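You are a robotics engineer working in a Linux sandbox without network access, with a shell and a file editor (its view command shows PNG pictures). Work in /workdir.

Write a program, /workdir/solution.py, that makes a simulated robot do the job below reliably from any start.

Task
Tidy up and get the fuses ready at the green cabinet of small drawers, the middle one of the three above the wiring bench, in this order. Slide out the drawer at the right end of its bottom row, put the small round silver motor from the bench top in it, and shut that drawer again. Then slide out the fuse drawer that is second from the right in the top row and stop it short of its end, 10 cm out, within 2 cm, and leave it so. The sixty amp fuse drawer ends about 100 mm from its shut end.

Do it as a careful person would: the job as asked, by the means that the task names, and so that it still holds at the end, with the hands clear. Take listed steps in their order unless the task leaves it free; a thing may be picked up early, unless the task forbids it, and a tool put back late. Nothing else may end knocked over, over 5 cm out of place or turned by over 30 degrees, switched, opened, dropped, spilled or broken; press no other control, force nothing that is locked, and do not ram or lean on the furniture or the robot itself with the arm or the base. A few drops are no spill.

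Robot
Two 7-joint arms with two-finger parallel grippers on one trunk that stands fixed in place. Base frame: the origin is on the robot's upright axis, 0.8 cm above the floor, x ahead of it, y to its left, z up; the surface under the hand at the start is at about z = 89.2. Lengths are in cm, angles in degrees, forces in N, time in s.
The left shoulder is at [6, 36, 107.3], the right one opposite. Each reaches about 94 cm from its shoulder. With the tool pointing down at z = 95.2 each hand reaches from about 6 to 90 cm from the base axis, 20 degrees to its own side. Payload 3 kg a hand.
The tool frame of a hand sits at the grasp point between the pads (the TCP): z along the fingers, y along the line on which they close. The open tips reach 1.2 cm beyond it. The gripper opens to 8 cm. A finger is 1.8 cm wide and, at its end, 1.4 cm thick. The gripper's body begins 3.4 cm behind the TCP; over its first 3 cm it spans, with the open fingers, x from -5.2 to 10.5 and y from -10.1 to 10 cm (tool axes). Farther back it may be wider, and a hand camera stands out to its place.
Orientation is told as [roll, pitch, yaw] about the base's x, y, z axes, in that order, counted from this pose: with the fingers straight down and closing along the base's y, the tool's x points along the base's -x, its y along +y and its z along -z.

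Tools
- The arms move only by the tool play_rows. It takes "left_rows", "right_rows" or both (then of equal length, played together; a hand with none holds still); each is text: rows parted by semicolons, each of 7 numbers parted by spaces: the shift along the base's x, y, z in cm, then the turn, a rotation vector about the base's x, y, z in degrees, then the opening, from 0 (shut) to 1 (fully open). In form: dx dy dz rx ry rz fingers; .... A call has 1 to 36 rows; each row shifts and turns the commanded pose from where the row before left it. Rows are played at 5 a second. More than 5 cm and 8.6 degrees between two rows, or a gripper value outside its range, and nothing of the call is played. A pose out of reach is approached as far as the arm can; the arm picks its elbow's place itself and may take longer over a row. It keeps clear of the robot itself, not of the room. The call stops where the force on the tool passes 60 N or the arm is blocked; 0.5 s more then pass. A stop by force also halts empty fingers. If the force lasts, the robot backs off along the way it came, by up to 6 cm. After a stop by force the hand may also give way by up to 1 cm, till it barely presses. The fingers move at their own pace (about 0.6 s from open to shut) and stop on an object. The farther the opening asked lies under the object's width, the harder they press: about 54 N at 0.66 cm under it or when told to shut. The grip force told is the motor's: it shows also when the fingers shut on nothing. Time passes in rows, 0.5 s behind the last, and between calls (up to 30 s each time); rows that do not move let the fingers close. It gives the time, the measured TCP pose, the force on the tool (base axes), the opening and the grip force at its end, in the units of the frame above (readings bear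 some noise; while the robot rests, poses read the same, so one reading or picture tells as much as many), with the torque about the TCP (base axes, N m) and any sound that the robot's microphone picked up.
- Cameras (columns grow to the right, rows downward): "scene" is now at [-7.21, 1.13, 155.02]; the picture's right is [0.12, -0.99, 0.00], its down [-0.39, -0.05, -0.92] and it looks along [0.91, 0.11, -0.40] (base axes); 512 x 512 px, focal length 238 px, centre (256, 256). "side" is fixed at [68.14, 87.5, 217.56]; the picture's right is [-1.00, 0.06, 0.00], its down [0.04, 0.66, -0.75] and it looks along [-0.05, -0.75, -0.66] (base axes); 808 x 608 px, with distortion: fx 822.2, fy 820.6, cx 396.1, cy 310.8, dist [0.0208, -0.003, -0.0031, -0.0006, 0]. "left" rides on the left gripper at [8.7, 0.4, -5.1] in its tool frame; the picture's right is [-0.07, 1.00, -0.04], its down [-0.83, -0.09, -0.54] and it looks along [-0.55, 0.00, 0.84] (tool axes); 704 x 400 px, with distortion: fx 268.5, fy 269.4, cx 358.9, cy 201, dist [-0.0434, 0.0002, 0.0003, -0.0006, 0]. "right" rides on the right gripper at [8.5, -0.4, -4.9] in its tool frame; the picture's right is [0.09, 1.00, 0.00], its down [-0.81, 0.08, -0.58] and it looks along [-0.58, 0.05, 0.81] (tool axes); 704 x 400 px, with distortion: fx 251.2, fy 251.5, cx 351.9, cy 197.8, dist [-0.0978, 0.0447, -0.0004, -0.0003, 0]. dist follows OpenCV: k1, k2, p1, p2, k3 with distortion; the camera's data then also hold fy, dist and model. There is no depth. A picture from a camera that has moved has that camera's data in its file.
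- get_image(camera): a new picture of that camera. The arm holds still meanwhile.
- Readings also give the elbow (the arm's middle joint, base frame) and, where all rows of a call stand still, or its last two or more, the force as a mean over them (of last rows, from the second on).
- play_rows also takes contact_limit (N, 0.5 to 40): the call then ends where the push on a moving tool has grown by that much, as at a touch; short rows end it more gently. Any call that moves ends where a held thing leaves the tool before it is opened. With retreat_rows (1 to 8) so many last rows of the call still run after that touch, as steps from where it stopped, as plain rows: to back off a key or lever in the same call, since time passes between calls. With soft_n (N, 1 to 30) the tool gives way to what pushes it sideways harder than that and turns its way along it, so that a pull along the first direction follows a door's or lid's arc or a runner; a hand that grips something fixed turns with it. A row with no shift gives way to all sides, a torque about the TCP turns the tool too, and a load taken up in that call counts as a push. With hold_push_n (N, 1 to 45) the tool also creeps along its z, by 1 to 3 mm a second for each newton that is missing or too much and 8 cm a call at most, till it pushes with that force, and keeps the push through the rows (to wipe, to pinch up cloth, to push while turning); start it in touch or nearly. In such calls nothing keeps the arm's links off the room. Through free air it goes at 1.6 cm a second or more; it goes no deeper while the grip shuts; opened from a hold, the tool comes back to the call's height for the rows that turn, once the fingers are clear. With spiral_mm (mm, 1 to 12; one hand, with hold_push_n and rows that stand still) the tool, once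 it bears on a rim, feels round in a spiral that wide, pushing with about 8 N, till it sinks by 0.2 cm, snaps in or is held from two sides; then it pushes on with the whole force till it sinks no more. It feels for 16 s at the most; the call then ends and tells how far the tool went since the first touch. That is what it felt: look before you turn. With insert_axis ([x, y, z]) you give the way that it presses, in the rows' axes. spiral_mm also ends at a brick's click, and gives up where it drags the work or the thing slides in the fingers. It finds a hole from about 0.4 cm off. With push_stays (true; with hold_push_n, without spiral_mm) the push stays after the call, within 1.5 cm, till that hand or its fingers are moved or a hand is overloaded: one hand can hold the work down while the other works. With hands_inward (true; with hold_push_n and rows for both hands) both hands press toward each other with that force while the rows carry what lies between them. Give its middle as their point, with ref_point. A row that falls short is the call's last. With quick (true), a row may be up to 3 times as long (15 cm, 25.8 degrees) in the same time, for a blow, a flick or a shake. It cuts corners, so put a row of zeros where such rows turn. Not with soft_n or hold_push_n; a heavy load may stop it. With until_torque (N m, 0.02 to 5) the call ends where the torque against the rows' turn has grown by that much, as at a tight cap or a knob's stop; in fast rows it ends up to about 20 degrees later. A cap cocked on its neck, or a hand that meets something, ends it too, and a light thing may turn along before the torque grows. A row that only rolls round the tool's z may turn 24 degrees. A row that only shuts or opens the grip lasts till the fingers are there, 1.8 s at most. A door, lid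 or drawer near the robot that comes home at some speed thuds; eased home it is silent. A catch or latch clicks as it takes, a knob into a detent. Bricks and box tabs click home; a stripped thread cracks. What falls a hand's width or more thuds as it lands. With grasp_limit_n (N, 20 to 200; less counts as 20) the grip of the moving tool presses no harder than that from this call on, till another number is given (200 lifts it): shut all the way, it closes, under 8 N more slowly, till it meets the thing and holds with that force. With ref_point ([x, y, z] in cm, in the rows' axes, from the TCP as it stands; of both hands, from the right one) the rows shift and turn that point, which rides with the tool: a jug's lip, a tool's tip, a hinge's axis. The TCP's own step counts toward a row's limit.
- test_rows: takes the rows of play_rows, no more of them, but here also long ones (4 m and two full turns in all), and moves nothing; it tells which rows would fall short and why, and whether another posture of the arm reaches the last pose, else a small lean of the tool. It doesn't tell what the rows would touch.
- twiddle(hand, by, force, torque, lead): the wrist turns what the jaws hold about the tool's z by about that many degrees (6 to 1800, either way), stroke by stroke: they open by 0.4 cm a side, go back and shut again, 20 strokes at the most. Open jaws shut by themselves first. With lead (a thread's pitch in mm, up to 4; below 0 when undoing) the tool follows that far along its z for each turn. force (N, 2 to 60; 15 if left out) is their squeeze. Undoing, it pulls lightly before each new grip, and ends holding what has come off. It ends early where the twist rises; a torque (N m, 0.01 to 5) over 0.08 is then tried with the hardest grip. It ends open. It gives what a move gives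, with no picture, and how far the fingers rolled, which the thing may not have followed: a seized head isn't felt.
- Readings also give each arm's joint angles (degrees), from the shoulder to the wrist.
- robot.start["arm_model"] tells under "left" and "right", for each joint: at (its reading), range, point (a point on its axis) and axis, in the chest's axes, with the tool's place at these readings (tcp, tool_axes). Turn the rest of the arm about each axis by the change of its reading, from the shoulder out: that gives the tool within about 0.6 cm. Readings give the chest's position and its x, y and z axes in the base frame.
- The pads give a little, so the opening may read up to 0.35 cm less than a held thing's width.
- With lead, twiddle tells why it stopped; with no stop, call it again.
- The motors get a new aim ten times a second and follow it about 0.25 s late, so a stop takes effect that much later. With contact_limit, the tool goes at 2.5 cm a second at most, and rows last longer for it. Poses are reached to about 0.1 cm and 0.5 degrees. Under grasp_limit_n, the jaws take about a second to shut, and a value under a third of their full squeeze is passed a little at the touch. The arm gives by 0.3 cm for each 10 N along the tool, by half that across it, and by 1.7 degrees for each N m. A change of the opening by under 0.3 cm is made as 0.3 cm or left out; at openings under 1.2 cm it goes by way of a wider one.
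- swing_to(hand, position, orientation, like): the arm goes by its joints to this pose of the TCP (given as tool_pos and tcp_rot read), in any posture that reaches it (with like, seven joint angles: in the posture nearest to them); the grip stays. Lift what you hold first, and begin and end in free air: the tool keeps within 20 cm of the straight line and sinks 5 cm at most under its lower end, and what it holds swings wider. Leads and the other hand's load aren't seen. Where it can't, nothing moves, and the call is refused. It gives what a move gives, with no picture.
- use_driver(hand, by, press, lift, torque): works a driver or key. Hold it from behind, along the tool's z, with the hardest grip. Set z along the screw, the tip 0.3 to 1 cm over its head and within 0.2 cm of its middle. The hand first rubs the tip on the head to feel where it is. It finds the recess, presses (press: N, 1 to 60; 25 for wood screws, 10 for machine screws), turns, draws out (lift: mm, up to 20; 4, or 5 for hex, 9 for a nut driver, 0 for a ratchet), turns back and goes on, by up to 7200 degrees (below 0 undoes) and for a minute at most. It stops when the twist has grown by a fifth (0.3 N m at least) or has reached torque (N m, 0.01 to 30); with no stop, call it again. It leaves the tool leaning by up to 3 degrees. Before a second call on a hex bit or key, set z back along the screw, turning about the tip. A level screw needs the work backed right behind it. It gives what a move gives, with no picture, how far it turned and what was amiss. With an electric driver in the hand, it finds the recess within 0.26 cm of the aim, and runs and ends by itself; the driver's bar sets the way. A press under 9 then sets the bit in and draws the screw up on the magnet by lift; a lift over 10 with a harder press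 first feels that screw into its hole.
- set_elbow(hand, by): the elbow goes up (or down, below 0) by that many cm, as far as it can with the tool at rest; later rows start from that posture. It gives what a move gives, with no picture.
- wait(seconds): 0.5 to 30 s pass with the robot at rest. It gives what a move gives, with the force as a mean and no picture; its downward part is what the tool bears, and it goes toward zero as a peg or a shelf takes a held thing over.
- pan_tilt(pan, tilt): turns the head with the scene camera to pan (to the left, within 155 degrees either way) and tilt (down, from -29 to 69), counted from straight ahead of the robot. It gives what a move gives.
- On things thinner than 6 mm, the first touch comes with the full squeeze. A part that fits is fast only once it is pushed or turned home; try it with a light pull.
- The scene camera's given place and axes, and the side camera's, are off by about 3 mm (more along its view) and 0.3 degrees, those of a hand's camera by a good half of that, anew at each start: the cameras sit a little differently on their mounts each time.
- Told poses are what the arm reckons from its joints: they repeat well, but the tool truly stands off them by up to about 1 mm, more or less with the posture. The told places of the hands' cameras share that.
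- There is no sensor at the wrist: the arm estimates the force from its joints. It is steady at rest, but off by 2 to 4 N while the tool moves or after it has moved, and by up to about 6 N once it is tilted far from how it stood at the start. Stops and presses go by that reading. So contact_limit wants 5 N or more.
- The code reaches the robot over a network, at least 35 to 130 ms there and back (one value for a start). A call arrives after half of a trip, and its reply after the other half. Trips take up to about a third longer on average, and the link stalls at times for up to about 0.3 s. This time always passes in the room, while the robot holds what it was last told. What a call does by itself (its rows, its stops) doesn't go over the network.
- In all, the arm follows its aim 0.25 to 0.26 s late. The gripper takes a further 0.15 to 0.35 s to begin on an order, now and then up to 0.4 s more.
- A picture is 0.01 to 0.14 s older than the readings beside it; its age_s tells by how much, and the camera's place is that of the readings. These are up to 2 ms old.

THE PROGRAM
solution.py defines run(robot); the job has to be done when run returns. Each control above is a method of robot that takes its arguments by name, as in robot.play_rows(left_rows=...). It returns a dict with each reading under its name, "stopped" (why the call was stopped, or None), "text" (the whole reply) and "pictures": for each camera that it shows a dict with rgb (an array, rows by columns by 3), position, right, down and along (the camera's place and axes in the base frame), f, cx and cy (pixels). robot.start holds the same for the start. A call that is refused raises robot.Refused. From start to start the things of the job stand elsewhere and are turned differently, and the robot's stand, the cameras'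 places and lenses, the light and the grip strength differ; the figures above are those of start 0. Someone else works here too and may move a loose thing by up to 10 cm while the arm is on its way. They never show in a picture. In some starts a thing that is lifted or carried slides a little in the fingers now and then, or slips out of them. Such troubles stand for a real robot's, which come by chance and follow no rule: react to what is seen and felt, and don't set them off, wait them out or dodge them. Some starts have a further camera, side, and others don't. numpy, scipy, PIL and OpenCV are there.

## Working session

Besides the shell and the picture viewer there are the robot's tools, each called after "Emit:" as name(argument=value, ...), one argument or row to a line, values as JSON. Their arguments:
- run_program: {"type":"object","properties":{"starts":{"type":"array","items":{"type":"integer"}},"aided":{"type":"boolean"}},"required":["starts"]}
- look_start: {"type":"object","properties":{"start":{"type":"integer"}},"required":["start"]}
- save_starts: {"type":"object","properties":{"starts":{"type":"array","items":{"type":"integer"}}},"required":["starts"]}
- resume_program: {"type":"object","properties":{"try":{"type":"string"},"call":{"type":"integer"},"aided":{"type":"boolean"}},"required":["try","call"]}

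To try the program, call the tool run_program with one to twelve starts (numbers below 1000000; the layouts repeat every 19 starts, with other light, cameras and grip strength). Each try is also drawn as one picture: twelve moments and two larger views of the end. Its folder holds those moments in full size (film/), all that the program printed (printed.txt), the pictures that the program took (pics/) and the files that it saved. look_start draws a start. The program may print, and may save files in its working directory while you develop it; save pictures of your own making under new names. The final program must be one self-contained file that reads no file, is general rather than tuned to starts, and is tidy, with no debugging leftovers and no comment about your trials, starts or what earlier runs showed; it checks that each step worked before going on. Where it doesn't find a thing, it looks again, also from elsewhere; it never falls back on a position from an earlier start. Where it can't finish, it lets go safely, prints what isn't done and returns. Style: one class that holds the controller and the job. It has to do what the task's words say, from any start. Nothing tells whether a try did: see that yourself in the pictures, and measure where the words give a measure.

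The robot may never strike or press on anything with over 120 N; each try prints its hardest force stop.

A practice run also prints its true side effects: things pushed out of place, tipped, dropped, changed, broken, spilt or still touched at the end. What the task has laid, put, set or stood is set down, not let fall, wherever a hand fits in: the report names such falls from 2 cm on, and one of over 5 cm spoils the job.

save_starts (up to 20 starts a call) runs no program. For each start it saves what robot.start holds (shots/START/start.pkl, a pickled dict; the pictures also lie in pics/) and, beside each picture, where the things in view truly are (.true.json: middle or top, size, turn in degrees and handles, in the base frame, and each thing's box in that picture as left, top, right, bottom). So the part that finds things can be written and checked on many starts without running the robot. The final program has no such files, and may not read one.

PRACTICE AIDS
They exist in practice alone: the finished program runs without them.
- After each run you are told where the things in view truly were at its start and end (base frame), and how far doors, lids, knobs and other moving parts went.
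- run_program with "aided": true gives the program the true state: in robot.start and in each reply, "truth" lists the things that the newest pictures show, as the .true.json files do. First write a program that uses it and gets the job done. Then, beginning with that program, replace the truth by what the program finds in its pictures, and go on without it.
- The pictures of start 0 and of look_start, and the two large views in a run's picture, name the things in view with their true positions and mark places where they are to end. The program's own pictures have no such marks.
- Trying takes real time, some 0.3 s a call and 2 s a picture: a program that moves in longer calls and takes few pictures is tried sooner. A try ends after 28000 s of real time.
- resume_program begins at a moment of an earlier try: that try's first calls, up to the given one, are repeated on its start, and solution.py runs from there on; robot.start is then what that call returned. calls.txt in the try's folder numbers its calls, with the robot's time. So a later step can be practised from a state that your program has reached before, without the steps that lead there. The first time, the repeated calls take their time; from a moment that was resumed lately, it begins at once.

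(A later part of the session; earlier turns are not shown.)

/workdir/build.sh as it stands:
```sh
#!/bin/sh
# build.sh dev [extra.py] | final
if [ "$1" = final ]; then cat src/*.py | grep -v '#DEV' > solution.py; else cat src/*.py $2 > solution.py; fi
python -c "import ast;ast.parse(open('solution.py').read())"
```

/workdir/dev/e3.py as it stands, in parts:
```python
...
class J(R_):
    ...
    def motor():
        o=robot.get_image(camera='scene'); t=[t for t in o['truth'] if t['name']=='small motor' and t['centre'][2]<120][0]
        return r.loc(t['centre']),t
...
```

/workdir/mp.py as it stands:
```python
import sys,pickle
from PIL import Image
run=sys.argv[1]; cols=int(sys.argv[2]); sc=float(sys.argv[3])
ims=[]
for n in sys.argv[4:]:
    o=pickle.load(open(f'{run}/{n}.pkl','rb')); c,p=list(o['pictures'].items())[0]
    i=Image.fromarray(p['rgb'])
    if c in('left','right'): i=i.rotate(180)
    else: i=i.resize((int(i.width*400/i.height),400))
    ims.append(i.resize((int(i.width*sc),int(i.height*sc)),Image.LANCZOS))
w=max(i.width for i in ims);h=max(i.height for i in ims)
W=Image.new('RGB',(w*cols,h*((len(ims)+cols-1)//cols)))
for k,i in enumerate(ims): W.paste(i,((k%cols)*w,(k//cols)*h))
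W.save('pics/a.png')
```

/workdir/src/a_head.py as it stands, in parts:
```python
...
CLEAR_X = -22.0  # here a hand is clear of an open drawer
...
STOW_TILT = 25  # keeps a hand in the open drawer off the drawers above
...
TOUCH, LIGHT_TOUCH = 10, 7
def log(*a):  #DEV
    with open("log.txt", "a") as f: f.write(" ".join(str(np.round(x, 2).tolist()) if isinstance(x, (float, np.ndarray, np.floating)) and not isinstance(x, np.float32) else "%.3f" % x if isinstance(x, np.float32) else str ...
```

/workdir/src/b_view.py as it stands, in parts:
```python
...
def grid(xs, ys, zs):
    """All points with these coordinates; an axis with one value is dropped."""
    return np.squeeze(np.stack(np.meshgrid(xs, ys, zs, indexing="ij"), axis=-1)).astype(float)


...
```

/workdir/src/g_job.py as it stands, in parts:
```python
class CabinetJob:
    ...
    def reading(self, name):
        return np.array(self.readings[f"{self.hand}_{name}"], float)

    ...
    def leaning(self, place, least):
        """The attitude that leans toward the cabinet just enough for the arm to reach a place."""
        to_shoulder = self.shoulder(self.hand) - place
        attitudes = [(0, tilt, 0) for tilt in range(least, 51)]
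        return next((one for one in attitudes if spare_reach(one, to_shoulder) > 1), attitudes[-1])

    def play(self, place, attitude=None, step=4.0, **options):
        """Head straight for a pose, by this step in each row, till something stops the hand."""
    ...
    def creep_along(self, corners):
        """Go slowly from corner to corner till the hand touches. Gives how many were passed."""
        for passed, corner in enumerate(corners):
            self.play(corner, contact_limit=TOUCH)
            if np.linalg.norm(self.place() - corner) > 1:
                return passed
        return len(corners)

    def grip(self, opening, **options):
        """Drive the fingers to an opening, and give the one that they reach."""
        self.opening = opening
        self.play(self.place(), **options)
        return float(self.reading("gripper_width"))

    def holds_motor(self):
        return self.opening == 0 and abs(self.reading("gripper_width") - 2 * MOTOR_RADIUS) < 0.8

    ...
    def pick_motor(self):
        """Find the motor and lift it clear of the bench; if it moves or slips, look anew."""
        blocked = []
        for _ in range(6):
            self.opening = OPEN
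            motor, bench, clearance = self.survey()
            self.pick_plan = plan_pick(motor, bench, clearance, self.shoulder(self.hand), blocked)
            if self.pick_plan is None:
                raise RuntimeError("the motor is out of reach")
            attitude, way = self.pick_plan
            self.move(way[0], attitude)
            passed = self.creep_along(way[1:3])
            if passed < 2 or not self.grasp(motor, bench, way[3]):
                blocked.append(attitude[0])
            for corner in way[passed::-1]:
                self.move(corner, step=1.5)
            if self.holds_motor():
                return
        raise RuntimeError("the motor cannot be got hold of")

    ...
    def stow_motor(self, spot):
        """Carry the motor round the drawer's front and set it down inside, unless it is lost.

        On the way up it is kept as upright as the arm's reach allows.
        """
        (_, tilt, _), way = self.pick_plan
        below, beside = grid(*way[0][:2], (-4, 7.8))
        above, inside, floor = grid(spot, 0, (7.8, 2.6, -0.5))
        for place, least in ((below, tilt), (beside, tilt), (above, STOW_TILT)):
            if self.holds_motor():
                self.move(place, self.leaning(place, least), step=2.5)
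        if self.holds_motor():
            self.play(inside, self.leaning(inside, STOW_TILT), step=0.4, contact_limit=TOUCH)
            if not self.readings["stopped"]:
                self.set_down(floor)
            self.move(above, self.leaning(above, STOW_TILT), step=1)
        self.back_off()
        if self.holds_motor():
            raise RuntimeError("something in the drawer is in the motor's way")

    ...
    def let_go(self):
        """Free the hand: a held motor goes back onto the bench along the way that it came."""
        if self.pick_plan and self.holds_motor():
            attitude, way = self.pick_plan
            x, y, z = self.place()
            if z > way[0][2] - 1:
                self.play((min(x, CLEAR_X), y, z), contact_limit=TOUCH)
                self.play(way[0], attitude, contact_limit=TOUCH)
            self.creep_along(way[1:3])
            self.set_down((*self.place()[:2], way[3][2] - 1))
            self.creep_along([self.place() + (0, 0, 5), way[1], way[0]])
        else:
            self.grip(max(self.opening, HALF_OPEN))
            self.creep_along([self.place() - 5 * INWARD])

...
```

```bash
cd /workdir && python - <<'E'
p='/workdir/src/g_job.py'; s=open(p).read()
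old=s[s.index("        (_, tilt, _), way = self.pick_plan"):s.index("        if self.holds_motor():\n            self.play(inside")]
new='''        (_, tilt, _), ((x, y, z), *_) = self.pick_plan
        rise = [(place, tilt) for place in grid(min(x, CLEAR_X), y, (z, -4, 7.8))]
        above, inside, floor = grid(spot, 0, (7.8, 2.6, -0.5))
        for place, least in (*rise, (above, STOW_TILT)):
            if self.holds_motor():
                self.move(place, self.leaning(place, least), step=2.5)
'''
s=s.replace(old,new)
s=s.replace('''                self.play((min(x, CLEAR_X), y, z), contact_limit=TOUCH)
''','''                self.creep_along(grid(min(x, CLEAR_X), y, (z, way[0][2])))
''')
open(p,'w').write(s)
E
cat > dev/hook_slip.py <<'E'

CNT={'pick':0}
class Sab(CabinetJob):
    def move(self,place,attitude=None,**k):
        super().move(place,attitude,**k)
        if self.holds_motor() and self.pick_plan and abs(place[2]+4)<0.01 and CNT['pick']<2:
            CNT['pick']+=1; self.grip(self.reading('gripper_width')+0.5); self.grip(0); log('DROP',self.place())
def run(robot): Sab(robot).run()
E
./build.sh dev dev/hook_slip.py
```

```text
(no output)
```

Emit:
run_program(
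  starts=[13,14,15],
  aided=true,
)

```text
start 13: the program ran to its end; ended at 380 s after 233 calls; force stops 0; side effects: small motor was dropped, not set down; picture: runs/013_start13/film.png
truly, at the start (base frame, cm): small motor drawer middle [86.9, -4.5, 130.7], slid to 2.56 (shut 0.0, open 13.3); small motor middle [64.4, 1.5, 91.9], turned -102.0 degrees; small motor drawer compartment top [88.1, -4.6, 129.1], turned -96.0 degrees; sixty amp fuse drawer middle [90.4, 4.7, 149.3], slid to 0.0 (shut 0.0, open 13.3); iron end cap drawer middle [86.5, -35.5, 130.7], slid to 0.0 (shut 0.0, open 13.3); tap washer drawer middle [85.6, -45.0, 130.7], slid to 0.0 (shut 0.0, open 13.3); plastic coupling drawer middle [86.5, -35.5, 136.9], slid to 0.0 (shut 0.0, open 13.3); plastic end cap drawer middle [85.6, -45.0, 136.9], slid to 0.0 (shut 0.0, open 13.3); brass tee drawer middle [86.5, -35.5, 143.1], slid to 0.0 (shut 0.0, open 13.3); brass coupling drawer middle [85.6, -45.0, 143.1], slid to 0.0 (shut 0.0, open 13.3); thread tape drawer middle [84.6, -54.5, 130.7], slid to 0.0 (shut 0.0, open 13.3); iron elbow drawer middle [84.6, -54.5, 136.9], slid to 0.0 (shut 0.0, open 13.3); copper elbow drawer middle [86.5, -35.5, 149.3], slid to 0.0 (shut 0.0, open 13.3); copper tee drawer middle [85.6, -45.0, 149.3], slid to -0.0 (shut 0.0, open 13.3); brass end cap drawer middle [84.6, -54.5, 143.1], slid to 0.0 (shut 0.0, open 13.3); copper lug drawer middle [93.1, 33.1, 130.7], slid to 0.0 (shut 0.0, open 13.3)
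truly, at the end (base frame, cm): small motor drawer middle [89.5, -4.8, 130.7], slid to 0.0 (shut 0.0, open 13.3); small motor middle [86.8, -4.4, 130.7], turned -88.0 degrees; sixty amp fuse drawer middle [80.8, 5.6, 149.3], slid to 9.6 (shut 0.0, open 13.3); sixty amp fuse middle [82.7, 4.8, 148.1], turned 110.0 degrees; relay middle [85.9, -1.9, 142.8], turned 83.0 degrees; capacitor middle [88.0, 6.1, 143.3], turned 109.0 degrees; yellow wire nut drawer middle [89.5, -4.8, 149.3], slid to 0.0 (shut 0.0, open 13.3); capacitor drawer middle [90.4, 4.7, 143.1], slid to 0.0 (shut 0.0, open 13.3); relay drawer middle [89.5, -4.8, 143.1], slid to 0.0 (shut 0.0, open 13.3); water jug middle [30.5, -45.5, 97.8], turned -156.0 degrees; relay middle [90.7, -5.1, 142.8], turned 51.0 degrees; ferrite ring drawer middle [90.4, 4.7, 136.9], slid to 0.0 (shut 0.0, open 13.3); forty amp fuse drawer middle [91.3, 14.2, 149.3], slid to 0.0 (shut 0.0, open 13.3); dial knob drawer middle [89.5, -4.8, 136.9], slid to 0.0 (shut 0.0, open 13.3); dial knob middle [90.0, -2.3, 136.2], turned 40.0 degrees; grey wire nut drawer middle [91.3, 14.2, 143.1], slid to 0.0 (shut 0.0, open 13.3)
truly, parts that move: small motor drawer slides from 0 (shut) to 133 (open) mm: 25.6 at the start, -0 to 130.6 on the way, 0 at the end; sixty amp fuse drawer slides from 0 (shut) to 133 (open) mm: 0 at the start, 0 to 96 on the way, 96 at the end; iron end cap drawer slides from 0 (shut) to 133 (open) mm: 0 at the start, 0 to 0 on the way, 0 at the end; tap washer drawer slides from 0 (shut) to 133 (open) mm: 0 at the start, 0 to 0 on the way, 0 at the end; plastic coupling drawer slides from 0 (shut) to 133 (open) mm: 0 at the start, 0 to 0 on the way, 0 at the end; plastic end cap drawer slides from 0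 (shut) to 133 (open) mm: 0 at the start, 0 to 0 on the way, 0 at the end; brass tee drawer slides from 0 (shut) to 133 (open) mm: 0 at the start, 0 to 0 on the way, 0 at the end; brass coupling drawer slides from 0 (shut) to 133 (open) mm: 0 at the start, 0 to 0 on the way, 0 at the end
The motor is put away, and the fuse drawer stands 10.1 cm out.

start 14: the program ran to its end; ended at 319 s after 193 calls; force stops 0; side effects: small motor was dropped, not set down; picture: runs/013_start14/film.png
truly, at the start (base frame, cm): small motor drawer middle [86.5, -8.7, 130.1], slid to 2.57 (shut 0.0, open 13.3); small motor middle [65.4, -7.6, 91.2], turned -75.0 degrees; sixty amp fuse drawer middle [89.3, 0.7, 148.7], slid to 0.0 (shut 0.0, open 13.3); iron end cap drawer middle [88.1, -39.7, 130.1], slid to 0.0 (shut 0.0, open 13.3); plastic coupling drawer middle [88.1, -39.7, 136.3], slid to 0.0 (shut 0.0, open 13.3); brass tee drawer middle [88.1, -39.7, 142.5], slid to 0.0 (shut 0.0, open 13.3); tap washer drawer middle [87.9, -49.2, 130.1], slid to 0.0 (shut 0.0, open 13.3); copper lug drawer middle [90.1, 29.2, 130.1], slid to 0.0 (shut 0.0, open 13.3); plastic end cap drawer middle [87.9, -49.2, 136.3], slid to 0.0 (shut 0.0, open 13.3); terminal strip drawer middle [90.1, 29.2, 136.3], slid to 0.0 (shut 0.0, open 13.3); coil winder reset button middle [40.9, -19.4, 105.4], slid to -0.0 (shut 0.0, open 0.4); terminal strip middle [91.5, 29.3, 135.4], turned 77.0 degrees; brass coupling drawer middle [87.9, -49.2, 142.5], slid to 0.0 (shut 0.0, open 13.3); red wire nut drawer middle [90.1, 29.2, 142.5], slid to 0.0 (shut 0.0, open 13.3); coil winder crank middle [44.2, -19.5, 101.6], turned to 0.0 degrees (shut 0.0, open 360.0); copper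 elbow drawer middle [88.1, -39.7, 148.7], slid to 0.0 (shut 0.0, open 13.3)
truly, at the end (base frame, cm): small motor drawer middle [76.2, -8.5, 130.1], slid to 12.84 (shut 0.0, open 13.3); small motor middle [55.9, -9.2, 91.1], turned -92.0 degrees; sixty amp fuse drawer middle [89.3, 0.7, 148.7], slid to 0.0 (shut 0.0, open 13.3); coil winder reset button middle [40.9, -19.4, 105.4], slid to -0.0 (shut 0.0, open 0.4); coil winder crank middle [44.2, -19.5, 101.6], turned to -0.1 degrees (shut 0.0, open 360.0); magnet wire spool middle [59.4, -19.9, 93.3], turned -92.0 degrees; test fan rotor middle [39.6, 7.6, 97.7], turned to 0.0 degrees (shut 0.0, open 360.0); test fan middle [42.7, 7.6, 94.5], turned -92.0 degrees; heat-shrink sleeve middle [36.3, 63.1, 94.7], slid to 0.0 (shut 0.0, open 8.6); heat gun switch middle [66.9, 54.9, 96.2], turned to -0.0 degrees (shut 0.0, open 50.0); wire splice middle [36.2, 58.8, 92.8], turned -92.0 degrees; supply connector lead middle [58.0, 16.1, 90.1]; small motor middle [82.8, -8.5, 130.0], turned -114.0 degrees; carburetor jet middle [51.2, -46.1, 91.7], turned -92.0 degrees; heat gun middle [61.1, 54.0, 92.7], turned -92.0 degrees; bench power supply output switch middle [69.6, 15.5, 94.1], turned to -0.0 degrees (shut 0.0, open 50.0)
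truly, parts that move: small motor drawer slides from 0 (shut) to 133 (open) mm: 25.7 at the start, 25.6 to 128.4 on the way, 128.4 at the end; sixty amp fuse drawer slides from 0 (shut) to 133 (open) mm: 0 at the start, 0 to 0 on the way, 0 at the end; iron end cap drawer slides from 0 (shut) to 133 (open) mm: 0 at the start, 0 to 0 on the way, 0 at the end; plastic coupling drawer slides from 0 (shut) to 133 (open) mm: 0 at the start, 0 to 0 on the way, 0 at the end; brass tee drawer slides from 0 (shut) to 133 (open) mm: 0 at the start, 0 to 0 on the way, 0 at the end; tap washer drawer slides from 0 (shut) to 133 (open) mm: 0 at the start, 0 to 0 on the way, 0 at the end; copper lug drawer slides from 0 (shut) to 133 (open) mm: 0 at the start, 0 to 0 on the way, 0 at the end; plastic end cap drawer slides from 0 (shut) to 133 (open) mm: 0 at the start, 0 to 0 on the way, 0 at the end
Stopped: the motor is out of reach. Not done: put the motor in it, shut the motor drawer, slide out the fuse drawer.

start 15: the program ran to its end; ended at 371 s after 210 calls; force stops 0; side effects: supply volts was changed; supply switch was changed; picture: runs/013_start15/film.png
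truly, at the start (base frame, cm): small motor drawer middle [86.0, -8.2, 129.4], slid to 2.61 (shut 0.0, open 13.3); small motor middle [63.5, -2.2, 90.6], turned -108.0 degrees; small motor drawer compartment top [87.2, -8.3, 127.8], turned -96.0 degrees; sixty amp fuse drawer middle [89.5, 1.0, 148.0], slid to 0.0 (shut 0.0, open 13.3); iron end cap drawer middle [85.5, -39.2, 129.4], slid to 0.0 (shut 0.0, open 13.3); plastic coupling drawer middle [85.5, -39.2, 135.6], slid to 0.0 (shut 0.0, open 13.3); tap washer drawer middle [84.5, -48.7, 129.4], slid to 0.0 (shut 0.0, open 13.3); plastic end cap drawer middle [84.5, -48.7, 135.6], slid to 0.0 (shut 0.0, open 13.3); brass tee drawer middle [85.5, -39.2, 141.8], slid to 0.0 (shut 0.0, open 13.3); brass coupling drawer middle [84.5, -48.7, 141.8], slid to 0.0 (shut 0.0, open 13.3); copper elbow drawer middle [85.5, -39.2, 148.0], slid to 0.0 (shut 0.0, open 13.3); thread tape drawer middle [83.6, -58.2, 129.4], slid to 0.0 (shut 0.0, open 13.3); copper tee drawer middle [84.5, -48.7, 148.0], slid to 0.0 (shut 0.0, open 13.3); iron elbow drawer middle [83.6, -58.2, 135.6], slid to 0.0 (shut 0.0, open 13.3); copper lug drawer middle [92.4, 29.4, 129.4], slid to 0.0 (shut 0.0, open 13.3); terminal strip drawer middle [92.4, 29.4, 135.6], slid to 0.0 (shut 0.0, open 13.3)
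truly, at the end (base frame, cm): small motor drawer middle [75.7, -7.2, 129.4], slid to 12.91 (shut 0.0, open 13.3); small motor middle [64.9, 19.3, 90.2], turned -65.0 degrees; small motor drawer compartment top [76.9, -7.3, 127.8], turned -96.0 degrees; sixty amp fuse drawer middle [89.5, 1.0, 148.0], slid to 0.0 (shut 0.0, open 13.3); bench power supply output switch middle [71.4, 16.9, 94.7], turned to 50.0 degrees (shut 0.0, open 50.0); bench power supply voltage dial middle [72.0, 24.2, 94.5], turned to 34.4 degrees (shut 0.0, open 180.0); supply connector lead middle [61.1, 21.1, 89.4]; bench power supply middle [83.1, 20.3, 97.0], turned -95.0 degrees; test fan rotor middle [40.4, 11.5, 97.0], turned to 0.3 degrees (shut 0.0, open 360.0); test fan middle [43.5, 11.2, 93.9], turned -96.0 degrees; supply connector middle [43.7, 32.0, 90.7], turned -99.0 degrees; heat sink drawer middle [91.4, 19.9, 129.4], slid to 0.0 (shut 0.0, open 13.3); toggle switch drawer middle [90.5, 10.5, 129.4], slid to 0.0 (shut 0.0, open 13.3); small motor middle [77.5, -7.0, 129.4], turned 11.0 degrees; bench power supply plug middle [95.6, 3.9, 109.0], turned -96.0 degrees; bench power supply cord middle [93.1, 6.3, 94.8]
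truly, parts that move: small motor drawer slides from 0 (shut) to 133 (open) mm: 26.1 at the start, 26.1 to 129.1 on the way, 129.1 at the end; sixty amp fuse drawer slides from 0 (shut) to 133 (open) mm: 0 at the start, 0 to 0 on the way, 0 at the end; iron end cap drawer slides from 0 (shut) to 133 (open) mm: 0 at the start, 0 to 0 on the way, 0 at the end; plastic coupling drawer slides from 0 (shut) to 133 (open) mm: 0 at the start, 0 to 0 on the way, 0 at the end; tap washer drawer slides from 0 (shut) to 133 (open) mm: 0 at the start, 0 to 0 on the way, 0 at the end; plastic end cap drawer slides from 0 (shut) to 133 (open) mm: 0 at the start, 0 to 0 on the way, 0 at the end; brass tee drawer slides from 0 (shut) to 133 (open) mm: 0 at the start, 0 to 0 on the way, 0 at the end; brass coupling drawer slides from 0 (shut) to 133 (open) mm: 0 at the start, 0 to 0 on the way, 0 at the end
Stopped: the right hand was held up on its way. Not done: put the motor in it, shut the motor drawer, slide out the fuse drawer.
```

```bash
cd /workdir && cat > lg.sh <<'E'
for r in runs/$1_*; do echo == $r; grep -E "^(DROP|plan|still|added|poses)|stopped" $r/log.txt | sed -e 's/stopped in row.*hand)://' -e 's/ q \[[^]]*\]//' | cut -c1-${2:-130}; done
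E
sh lg.sh 013 150
```

```text
== runs/013_start13
poses 0.96 [-17.08, 3.71, -38.87, 1.35] 0.87 [-17.35, 3.87, -38.28, 1.39, -17.19]
plan [10.0, 15.0, 0.0] [-20.0, 3.71, -18.25] 0.94 2.29 2
still 0.98 [0.01, -0.03]
DROP [-21.99, 3.61, -4.07]
added 0.0
poses 0.86 [-24.85, 4.76, -39.67, 1.45] 0.97 [-24.99, 4.88, -39.02, 1.39, -22.35]
plan [-0.0, 5.0, 0.0] [-24.99, 4.88, -18.3] 26.7 0.96 11
still 0.96 [0.02, 0.11]
DROP [-24.96, 4.88, -4.01]
added 0.0
poses 0.85 [-24.09, 4.95, -39.68, 1.48] 0.96 [-24.28, 4.95, -38.98, 1.4, 0.94]
plan [10.0, 15.0, 0.0] [-24.28, 4.95, -18.3] 3.77 2.12 11
still 0.95 [-0.14, -0.09]
play r 232.7 [-24.29, 4.97, -18.35]  err 0.06 F [0.0, -0.2, -0.7] w 0.0 e [16, -29, 137]  the held thing left the tool; the commanded pose is now the 
poses 0.99 [-25.44, 4.85, -38.96, 1.33] 0.88 [-25.31, 5.01, -38.61, 1.36, -46.52]
plan [10.0, 15.0, 0.0] [-25.44, 4.85, -18.3] 0.69 2.41 11
still 0.97 [0.18, 0.03]
play r 281.7 [-7.58, -0.04, 1.52]  err 2.02 F [-1.0, -0.9, 0.7] w 2.73 e [25, -26, 131]  the force on the tool changed by as much as was asked; the co
added 13.3
play r 322.3 [-0.04, -0.11, 0.07]  err 0.8 F [-7.7, -6.0, 0.6] w 2.19 e [24, -28, 133]  the force on the tool changed by as much as was asked; the com
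== runs/013_start14
poses 0.98 [-15.48, 0.37, -39.08, 1.33] 0.89 [-15.72, 0.58, -38.53, 1.37, -24.89]
plan [-60.0, 15.0, 0.0] [-20.0, 0.37, -18.35] 2.25 3.15 2
still 0.22 [2.64, -2.93]
poses 0.99 [-24.3, 0.2, -39.17, 1.34] 0.88 [-24.4, 0.29, -38.59, 1.36, -30.7]
plan [-60.0, 15.0, 0.0] [-24.3, 0.2, -18.35] 1.96 2.46 11
still 0.97 [0.13, 0.03]
DROP [-24.39, 0.2, -3.98]
added 0.0
poses 0.92 [-25.34, -1.39, -39.4, 1.44] 0.96 [-24.96, -1.49, -39.19, 1.39, 76.05]
plan [80.0, 5.0, 0.0] [-24.96, -1.49, -18.35] 71.42 -0.89 11
still 0.95 [0.15, -0.08]
DROP [-24.96, -1.48, -3.99]
added 0.0
poses 0.9 [-24.81, -1.53, -39.78, 1.43] 0.97 [-25.02, -1.61, -39.05, 1.4, 0.25]
plan [-20.0, 15.0, 0.0] [-25.02, -1.61, -18.4] 311.13 -2.95 2
play r 262.9 [-24.9, -1.56, -30.86]  err 2.54 F [2.3, 1.1, 3.2] w 8.0 e [16, -31, 138]  the force on the tool changed by as much as was asked; the com
poses 0.9 [-24.78, -1.54, -39.73, 1.43] 0.96 [-25.01, -1.58, -38.99, 1.42, -0.45]
plan [20.0, 5.0, 0.0] [-25.01, -1.58, -18.35] 546.36 -4.09 2
still 0.96 [0.03, -0.05]
play r 295.9 [-24.97, -1.63, -37.76]  err 0.69 F [1.8, 0.4, 1.5] w 8.0 e [20, -31, 136]  the force on the tool changed by as much as was asked; the co
poses 0.9 [-24.83, -1.51, -39.64, 1.43] 0.96 [-25.04, -1.57, -38.94, 1.41, -0.21]
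== runs/013_start15
poses 0.96 [-17.32, 3.87, -39.32, 1.22] 0.82 [-17.43, 3.67, -38.86, 1.34, 30.14]
plan [10.0, 15.0, 0.0] [-20.0, 3.87, -18.6] 0.89 2.31 2
still 0.97 [0.36, 0.04]
DROP [-22.07, 3.76, -3.97]
added 0.0
poses 0.97 [-23.61, 4.35, -39.37, 1.2] 0.84 [-23.57, 4.3, -38.87, 1.32, 27.75]
plan [-60.0, 15.0, 0.0] [-23.61, 4.35, -18.6] 1.8 2.91 11
still 0.97 [0.3, -0.3]
play r 176.8 [-23.72, 4.34, -7.29] (0, 15, 0) err 3.29 F [-0.2, -0.9, 1.7] w 0.0 e [14, -30, 138]  the held thing left the tool; the commanded pose is
added 0.0
poses 0.77 [-13.66, 23.85, -40.07, 1.4] 0.89 [-13.94, 23.99, -39.38, 1.32, 5.35]
plan [-0.0, 25.0, 0.0] [-20.0, 23.99, -18.6] 9.37 1.3 12
still 0.64 [0.85, -1.15]
poses 0.78 [-13.7, 23.73, -39.97, 1.41] 0.9 [-13.94, 24.0, -39.37, 1.3, 3.83]
plan [-0.0, 25.0, 0.0] [-20.0, 24.0, -18.6] 8.96 1.3 12
still 0.66 [0.55, -0.33]
poses 0.75 [-13.8, 23.67, -39.91, 1.36] 0.88 [-13.94, 23.93, -39.33, 1.31, 5.05]
plan [-0.0, 25.0, 0.0] [-20.0, 23.93, -18.65] 9.22 1.31 12
still 0.71 [0.81, -0.73]
play r 305.4 [-13.3, 23.43, -37.76]  err 1.03 F [-1.1, -1.3, 1.1] w 7.98 e [29, -16, 119]  the force on the tool changed by as much as was asked; the 
poses 0.77 [-13.65, 23.77, -40.03, 1.38] 0.89 [-13.94, 23.95, -39.36, 1.31, 5.37]
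plan [30.0, 25.0, 0.0] [-20.0, 23.95, -18.65] 29.04 1.39 12
still 0.85 [-0.02, -0.01]
play r 359.5 [-19.64, 24.01, -38.38]  err 1.38 F [-0.8, -1.2, 4.3] w 2.26 e [27, -17, 124]  the force on the tool changed by as much as was asked; the
```

```bash
cd /workdir && cat > dev/hook_ends.py <<'E'

CNT={'lying':0}
_plan=plan_pick
def plan_pick(motor,*a):
    if motor.heading is not None:
        CNT['lying']=1; motor=SimpleNamespace(middle=motor.middle,heading=motor.heading+90)
    return _plan(motor,*a)
class Sab(CabinetJob):
    def move(self,place,attitude=None,**k):
        super().move(place,attitude,**k)
        if self.holds_motor() and self.pick_plan and abs(place[2]+4)<0.01 and not CNT['lying']:
            super().move((-20,5,-4.5)); self.grip(self.reading('gripper_width')+0.5); self.grip(0); log('DROP',self.place())
    def grip(self,o,**k):
        w=super().grip(o,**k)
        if o==0: log('DROP? width',w)
        return w
    def set_fuse_drawer(self): pass
def run(robot): Sab(robot).run()
E
./build.sh dev dev/hook_ends.py; grep -n "PIC\|^bench\|^still" runs/013_start15/log.txt | tr '\n' ' '
```

```text
3:PIC 1 10:PIC 2 12:PIC 3 16:PIC 4 18:PIC 5 28:PIC 6 30:PIC 7 34:PIC 8 41:PIC 9 43:PIC 10 45:PIC 11 47:PIC 12 48:bench -40.6 56:PIC 13 57:still 0.97 [0.36, 0.04] 76:PIC 14 84:PIC 15 86:PIC 16 88:PIC 17 90:PIC 18 91:bench -40.6 99:PIC 19 100:still 0.97 [0.3, -0.3] 117:PIC 20 125:PIC 21 127:PIC 22 129:PIC 23 131:PIC 24 132:bench -40.6 140:PIC 25 141:still 0.64 [0.85, -1.15] 146:PIC 26 148:PIC 27 150:PIC 28 152:PIC 29 153:bench -40.6 161:PIC 30 162:still 0.66 [0.55, -0.33] 167:PIC 31 169:PIC 32 171:PIC 33 173:PIC 34 174:bench -40.65 182:PIC 35 183:still 0.71 [0.81, -0.73] 189:PIC 36 191:PIC 37 193:PIC 38 195:PIC 39 196:bench -40.65 204:PIC 40 205:still 0.85 [-0.02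, -0.01] 
```

Emit:
run_program(
  starts=[9,18],
  aided=true,
)

```text
start 9: the program ran to its end; ended at 273 s after 173 calls; force stops 0; side effects: none; picture: runs/014_start9/film.png
truly, at the start (base frame, cm): small motor drawer middle [88.8, 4.7, 130.9], slid to 0.0 (shut 0.0, open 13.3); small motor middle [63.8, 11.9, 92.0], turned -84.0 degrees; sixty amp fuse drawer middle [89.8, 14.2, 149.5], slid to 0.0 (shut 0.0, open 13.3); tap washer drawer middle [84.7, -35.5, 130.9], slid to 0.0 (shut 0.0, open 13.3); thread tape drawer middle [83.8, -45.0, 130.9], slid to -0.0 (shut 0.0, open 13.3); plastic end cap drawer middle [84.7, -35.5, 137.1], slid to 0.0 (shut 0.0, open 13.3); iron elbow drawer middle [83.8, -45.0, 137.1], slid to 0.0 (shut 0.0, open 13.3); iron end cap drawer middle [85.7, -26.1, 130.9], slid to 0.0 (shut 0.0, open 13.3); brass coupling drawer middle [84.7, -35.5, 143.3], slid to 0.0 (shut 0.0, open 13.3); brass end cap drawer middle [83.8, -45.0, 143.3], slid to 0.0 (shut 0.0, open 13.3); plastic coupling drawer middle [85.7, -26.1, 137.1], slid to 0.0 (shut 0.0, open 13.3); flare nut drawer middle [82.8, -54.5, 130.9], slid to 0.0 (shut 0.0, open 13.3); iron tee drawer middle [82.8, -54.5, 137.1], slid to -0.0 (shut 0.0, open 13.3); brass tee drawer middle [85.7, -26.1, 143.3], slid to 0.0 (shut 0.0, open 13.3); terminal strip middle [88.8, 42.8, 136.1], turned -106.0 degrees; copper tee drawer middle [84.7, -35.5, 149.5], slid to 0.0 (shut 0.0, open 13.3)
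truly, at the end (base frame, cm): small motor drawer middle [75.9, 6.0, 130.9], slid to 12.96 (shut 0.0, open 13.3); small motor middle [57.0, 4.5, 91.8], turned -12.0 degrees; small motor drawer compartment top [77.1, 5.9, 129.2], turned -96.0 degrees; sixty amp fuse drawer middle [89.8, 14.2, 149.5], slid to 0.0 (shut 0.0, open 13.3); test fan rotor middle [40.7, 24.7, 98.4], turned to 0.0 degrees (shut 0.0, open 360.0); test fan middle [43.8, 24.4, 95.3], turned -96.0 degrees; supply connector lead middle [60.0, 36.5, 90.8]; bench power supply output switch middle [71.2, 30.3, 94.8], turned to -0.0 degrees (shut 0.0, open 50.0); coil winder crank middle [43.3, -2.7, 102.4], turned to -0.0 degrees (shut 0.0, open 360.0); bench power supply voltage dial middle [71.9, 37.6, 95.9], turned to 0.0 degrees (shut 0.0, open 180.0); supply connector middle [43.2, 47.0, 92.1], turned -66.0 degrees; magnet wire spool middle [58.4, -4.2, 94.1], turned -96.0 degrees; red charger clamp middle [42.6, -56.9, 92.1], turned -96.0 degrees; water jug middle [28.6, -35.6, 97.9], turned -156.0 degrees; bench power supply middle [82.9, 33.5, 98.4], turned -96.0 degrees; red charger clamp lead middle [55.6, -55.8, 90.8]
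truly, parts that move: small motor drawer slides from 0 (shut) to 133 (open) mm: 0 at the start, 0 to 129.6 on the way, 129.6 at the end; sixty amp fuse drawer slides from 0 (shut) to 133 (open) mm: 0 at the start, 0 to 0 on the way, 0 at the end; tap washer drawer slides from 0 (shut) to 133 (open) mm: 0 at the start, 0 to 0 on the way, 0 at the end; thread tape drawer slides from 0 (shut) to 133 (open) mm: -0 at the start, -0 to -0 on the way, -0 at the end; plastic end cap drawer slides from 0 (shut) to 133 (open) mm: 0 at the start, 0 to 0 on the way, 0 at the end; iron elbow drawer slides from 0 (shut) to 133 (open) mm: 0 at the start, 0 to 0 on the way, 0 at the end; iron end cap drawer slides from 0 (shut) to 133 (open) mm: 0 at the start, 0 to 0 on the way, 0 at the end; brass coupling drawer slides from 0 (shut) to 133 (open) mm: 0 at the start, 0 to 0 on the way, 0 at the end
Stopped: the motor is out of reach. Not done: put the motor in it, shut the motor drawer, slide out the fuse drawer.

start 18: the program ran to its end; ended at 299 s after 184 calls; force stops 0; side effects: small motor was dropped, not set down; picture: runs/014_start18/film.png
truly, at the start (base frame, cm): small motor drawer middle [84.9, -14.1, 129.8], slid to 2.52 (shut 0.0, open 13.3); small motor middle [62.8, -7.1, 90.8], turned -113.0 degrees; small motor drawer compartment top [86.1, -14.3, 128.2], turned -96.0 degrees; sixty amp fuse drawer middle [88.3, -4.9, 148.4], slid to 0.0 (shut 0.0, open 13.3); iron end cap drawer middle [84.3, -45.2, 129.8], slid to 0.0 (shut 0.0, open 13.3); plastic coupling drawer middle [84.3, -45.2, 136.0], slid to 0.0 (shut 0.0, open 13.3); brass tee drawer middle [84.3, -45.2, 142.2], slid to 0.0 (shut 0.0, open 13.3); copper elbow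 middle [81.9, -45.1, 147.7], turned 147.0 degrees; tap washer drawer middle [83.4, -54.6, 129.8], slid to 0.0 (shut 0.0, open 13.3); plastic end cap drawer middle [83.4, -54.6, 136.0], slid to 0.0 (shut 0.0, open 13.3); copper elbow drawer middle [84.3, -45.2, 148.4], slid to 0.0 (shut 0.0, open 13.3); brass coupling drawer middle [83.4, -54.6, 142.2], slid to 0.0 (shut 0.0, open 13.3); coil winder crank middle [41.9, -21.9, 101.3], turned to 0.0 degrees (shut 0.0, open 360.0); copper lug drawer middle [91.1, 23.5, 129.8], slid to 0.0 (shut 0.0, open 13.3); terminal strip drawer middle [91.1, 23.5, 136.0], slid to 0.0 (shut 0.0, open 13.3); copper tee drawer middle [83.4, -54.6, 148.4], slid to -0.0 (shut 0.0, open 13.3)
truly, at the end (base frame, cm): small motor drawer middle [87.4, -14.4, 129.8], slid to -0.0 (shut 0.0, open 13.3); small motor middle [85.7, -14.2, 129.4], turned 174.0 degrees; sixty amp fuse drawer middle [88.3, -4.9, 148.4], slid to 0.0 (shut 0.0, open 13.3); relay middle [84.7, -11.5, 141.9], turned 82.0 degrees; dial knob drawer middle [87.4, -14.4, 136.0], slid to 0.0 (shut 0.0, open 13.3); small motor middle [89.1, -14.2, 129.6], turned 11.0 degrees; coil winder crank middle [41.9, -21.9, 101.3], turned to 0.0 degrees (shut 0.0, open 360.0); relay drawer middle [87.4, -14.4, 142.2], slid to 0.0 (shut 0.0, open 13.3); pilot lamp drawer middle [88.3, -4.9, 129.8], slid to 0.0 (shut 0.0, open 13.3); capacitor middle [85.6, -3.3, 142.4], turned 96.0 degrees; ferrite ring drawer middle [88.3, -4.9, 136.0], slid to 0.0 (shut 0.0, open 13.3); heat-shrink sleeve middle [39.8, 61.0, 94.4], slid to 0.0 (shut 0.0, open 8.6); capacitor drawer middle [88.3, -4.9, 142.2], slid to 0.0 (shut 0.0, open 13.3); yellow wire nut drawer middle [87.4, -14.4, 148.4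], slid to 0.0 (shut 0.0, open 13.3); wire splice middle [39.4, 56.7, 92.5], turned -96.0 degrees; magnet wire spool middle [57.1, -23.4, 93.0], turned -96.0 degrees
truly, parts that move: small motor drawer slides from 0 (shut) to 133 (open) mm: 25.2 at the start, -0 to 128.6 on the way, -0 at the end; sixty amp fuse drawer slides from 0 (shut) to 133 (open) mm: 0 at the start, 0 to 0 on the way, 0 at the end; iron end cap drawer slides from 0 (shut) to 133 (open) mm: 0 at the start, 0 to 0 on the way, 0 at the end; plastic coupling drawer slides from 0 (shut) to 133 (open) mm: 0 at the start, 0 to 0 on the way, 0 at the end; brass tee drawer slides from 0 (shut) to 133 (open) mm: 0 at the start, 0 to 0 on the way, 0 at the end; tap washer drawer slides from 0 (shut) to 133 (open) mm: 0 at the start, 0 to 0 on the way, 0 at the end; plastic end cap drawer slides from 0 (shut) to 133 (open) mm: 0 at the start, 0 to 0 on the way, 0 at the end; copper elbow drawer slides from 0 (shut) to 133 (open) mm: 0 at the start, 0 to 0 on the way, 0 at the end
```

```bash
cd /workdir && sh lg.sh 014 110; python mp.py 013_start15 2 0.8 v23 v25 v35 v40 2>&1 | tail -1 || cat mp.py
```

```text
== runs/014_start18
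DROP? width 2.2
poses 0.91 [-16.93, 4.78, -39.18, 1.22] 0.81 [-16.54, 4.8, -38.91, 1.33, 78.16]
plan [-0.0, 15.0, 0.0] [-20.0, 4.78, -18.3] 0.32 2.79 2
still 0.9 [0.15, -0.01]
DROP? width 2.27
DROP? width 0.0
DROP [-19.99, 5.02, -4.57]
added 0.0
poses 0.97 [-17.78, -1.03, -39.27, 1.21] 0.85 [-17.93, -0.87, -38.77, 1.31, -29.9]
plan [-60.0, 15.0, 0.0] [-20.0, -1.03, -18.35] 4.3 1.69 2
still 0.98 [0.18, 0.03]
DROP? width 2.27
DROP? width 0.0
DROP [-19.93, 5.03, -4.48]
added 0.0
poses 0.88 [-22.19, 3.18, -39.73, 1.38] 0.95 [-22.02, 3.02, -39.33, 1.32, 46.26]
plan [-50.0, 15.0, 0.0] [-22.02, 3.02, -18.35] 2.69 2.74 11
still 0.93 [0.12, 0.06]
DROP? width 2.8
play r 254.0 [-7.66, -0.03, 1.24]  err 1.75 F [0.6, -1.6, -2.3] w 2.76 e [21, -32, 135]  the force on the tool
added 17.69
DROP? width 2.2
play r 291.7 [-0.13, -0.02, 0.0]  err 0.65 F [-2.6, 1.8, -4.5] w 2.2 e [21, -35, 135]  the force on the tool c
== runs/014_start9
DROP? width 2.18
poses 0.96 [-16.85, 4.6, -38.49, 1.34] 0.86 [-16.75, 4.88, -38.2, 1.37, -44.33]
plan [0.0, 15.0, 0.0] [-20.0, 4.6, -17.85] 0.51 2.42 2
still 0.97 [0.14, -0.04]
DROP? width 2.55
DROP? width 0.0
DROP [-19.99, 5.06, -4.42]
added 0.0
poses 0.96 [-20.37, 4.81, -38.54, 1.35] 0.9 [-19.84, 4.96, -38.46, 1.32, -81.06]
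plan [0.0, 15.0, 0.0] [-20.37, 4.81, -17.85] 0.52 2.23 2
still 0.98 [0.09, -0.08]
DROP? width 2.58
play l 169.8 [-22.01, 4.78, -8.98] (0, 15, 0) err 4.98 F [0.5, 1.0, -0.4] w 0.0 e [10, 34, 139]  the held thin
added 0.0
poses 0.84 [-23.2, -3.46, -38.76, 1.44] 0.93 [-22.72, -3.58, -38.71, 1.35, 83.87]
plan [-30.0, 25.0, 0.0] [-22.72, -3.58, -17.8] 668.27 -3.93 2
play l 219.8 [-22.72, -3.54, -29.69]  err 3.11 F [0.6, 2.6, 3.9] w 7.99 e [15, 30, 138]  the force on the tool
poses 0.85 [-23.17, -3.57, -38.96, 1.49] 0.93 [-22.72, -3.58, -38.77, 1.33, -94.46]
plan [0.0, 25.0, 0.0] [-22.72, -3.58, -17.8] 932.5 -4.17 3
still 0.89 [0.15, -0.06]
play l 248.7 [-22.63, -3.6, -32.84]  err 5.06 F [-0.2, 2.5, 4.0] w 7.99 e [17, 29, 137]  the force on the tool
poses 0.86 [-23.17, -3.48, -38.91, 1.45] 0.94 [-22.74, -3.54, -38.68, 1.37, -95.34]
FileNotFoundError: [Errno 2] No such file or directory: '013_start15/v23.pkl'
```

View /workdir/pics/a.png

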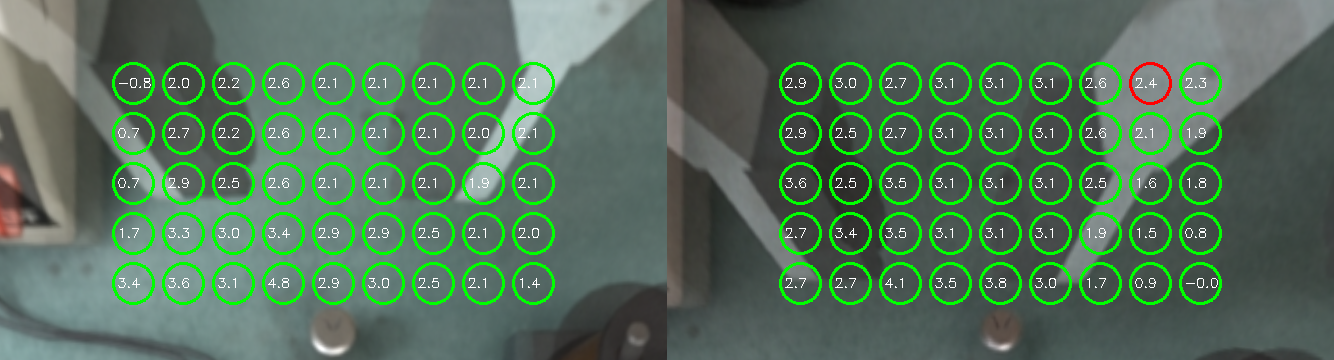

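```bash
cd /workdir; python mp.py runs/013_start15 2 0.8 v23 v25 v35 v40 2>&1 | tail -1
```

```text
(no output)
```

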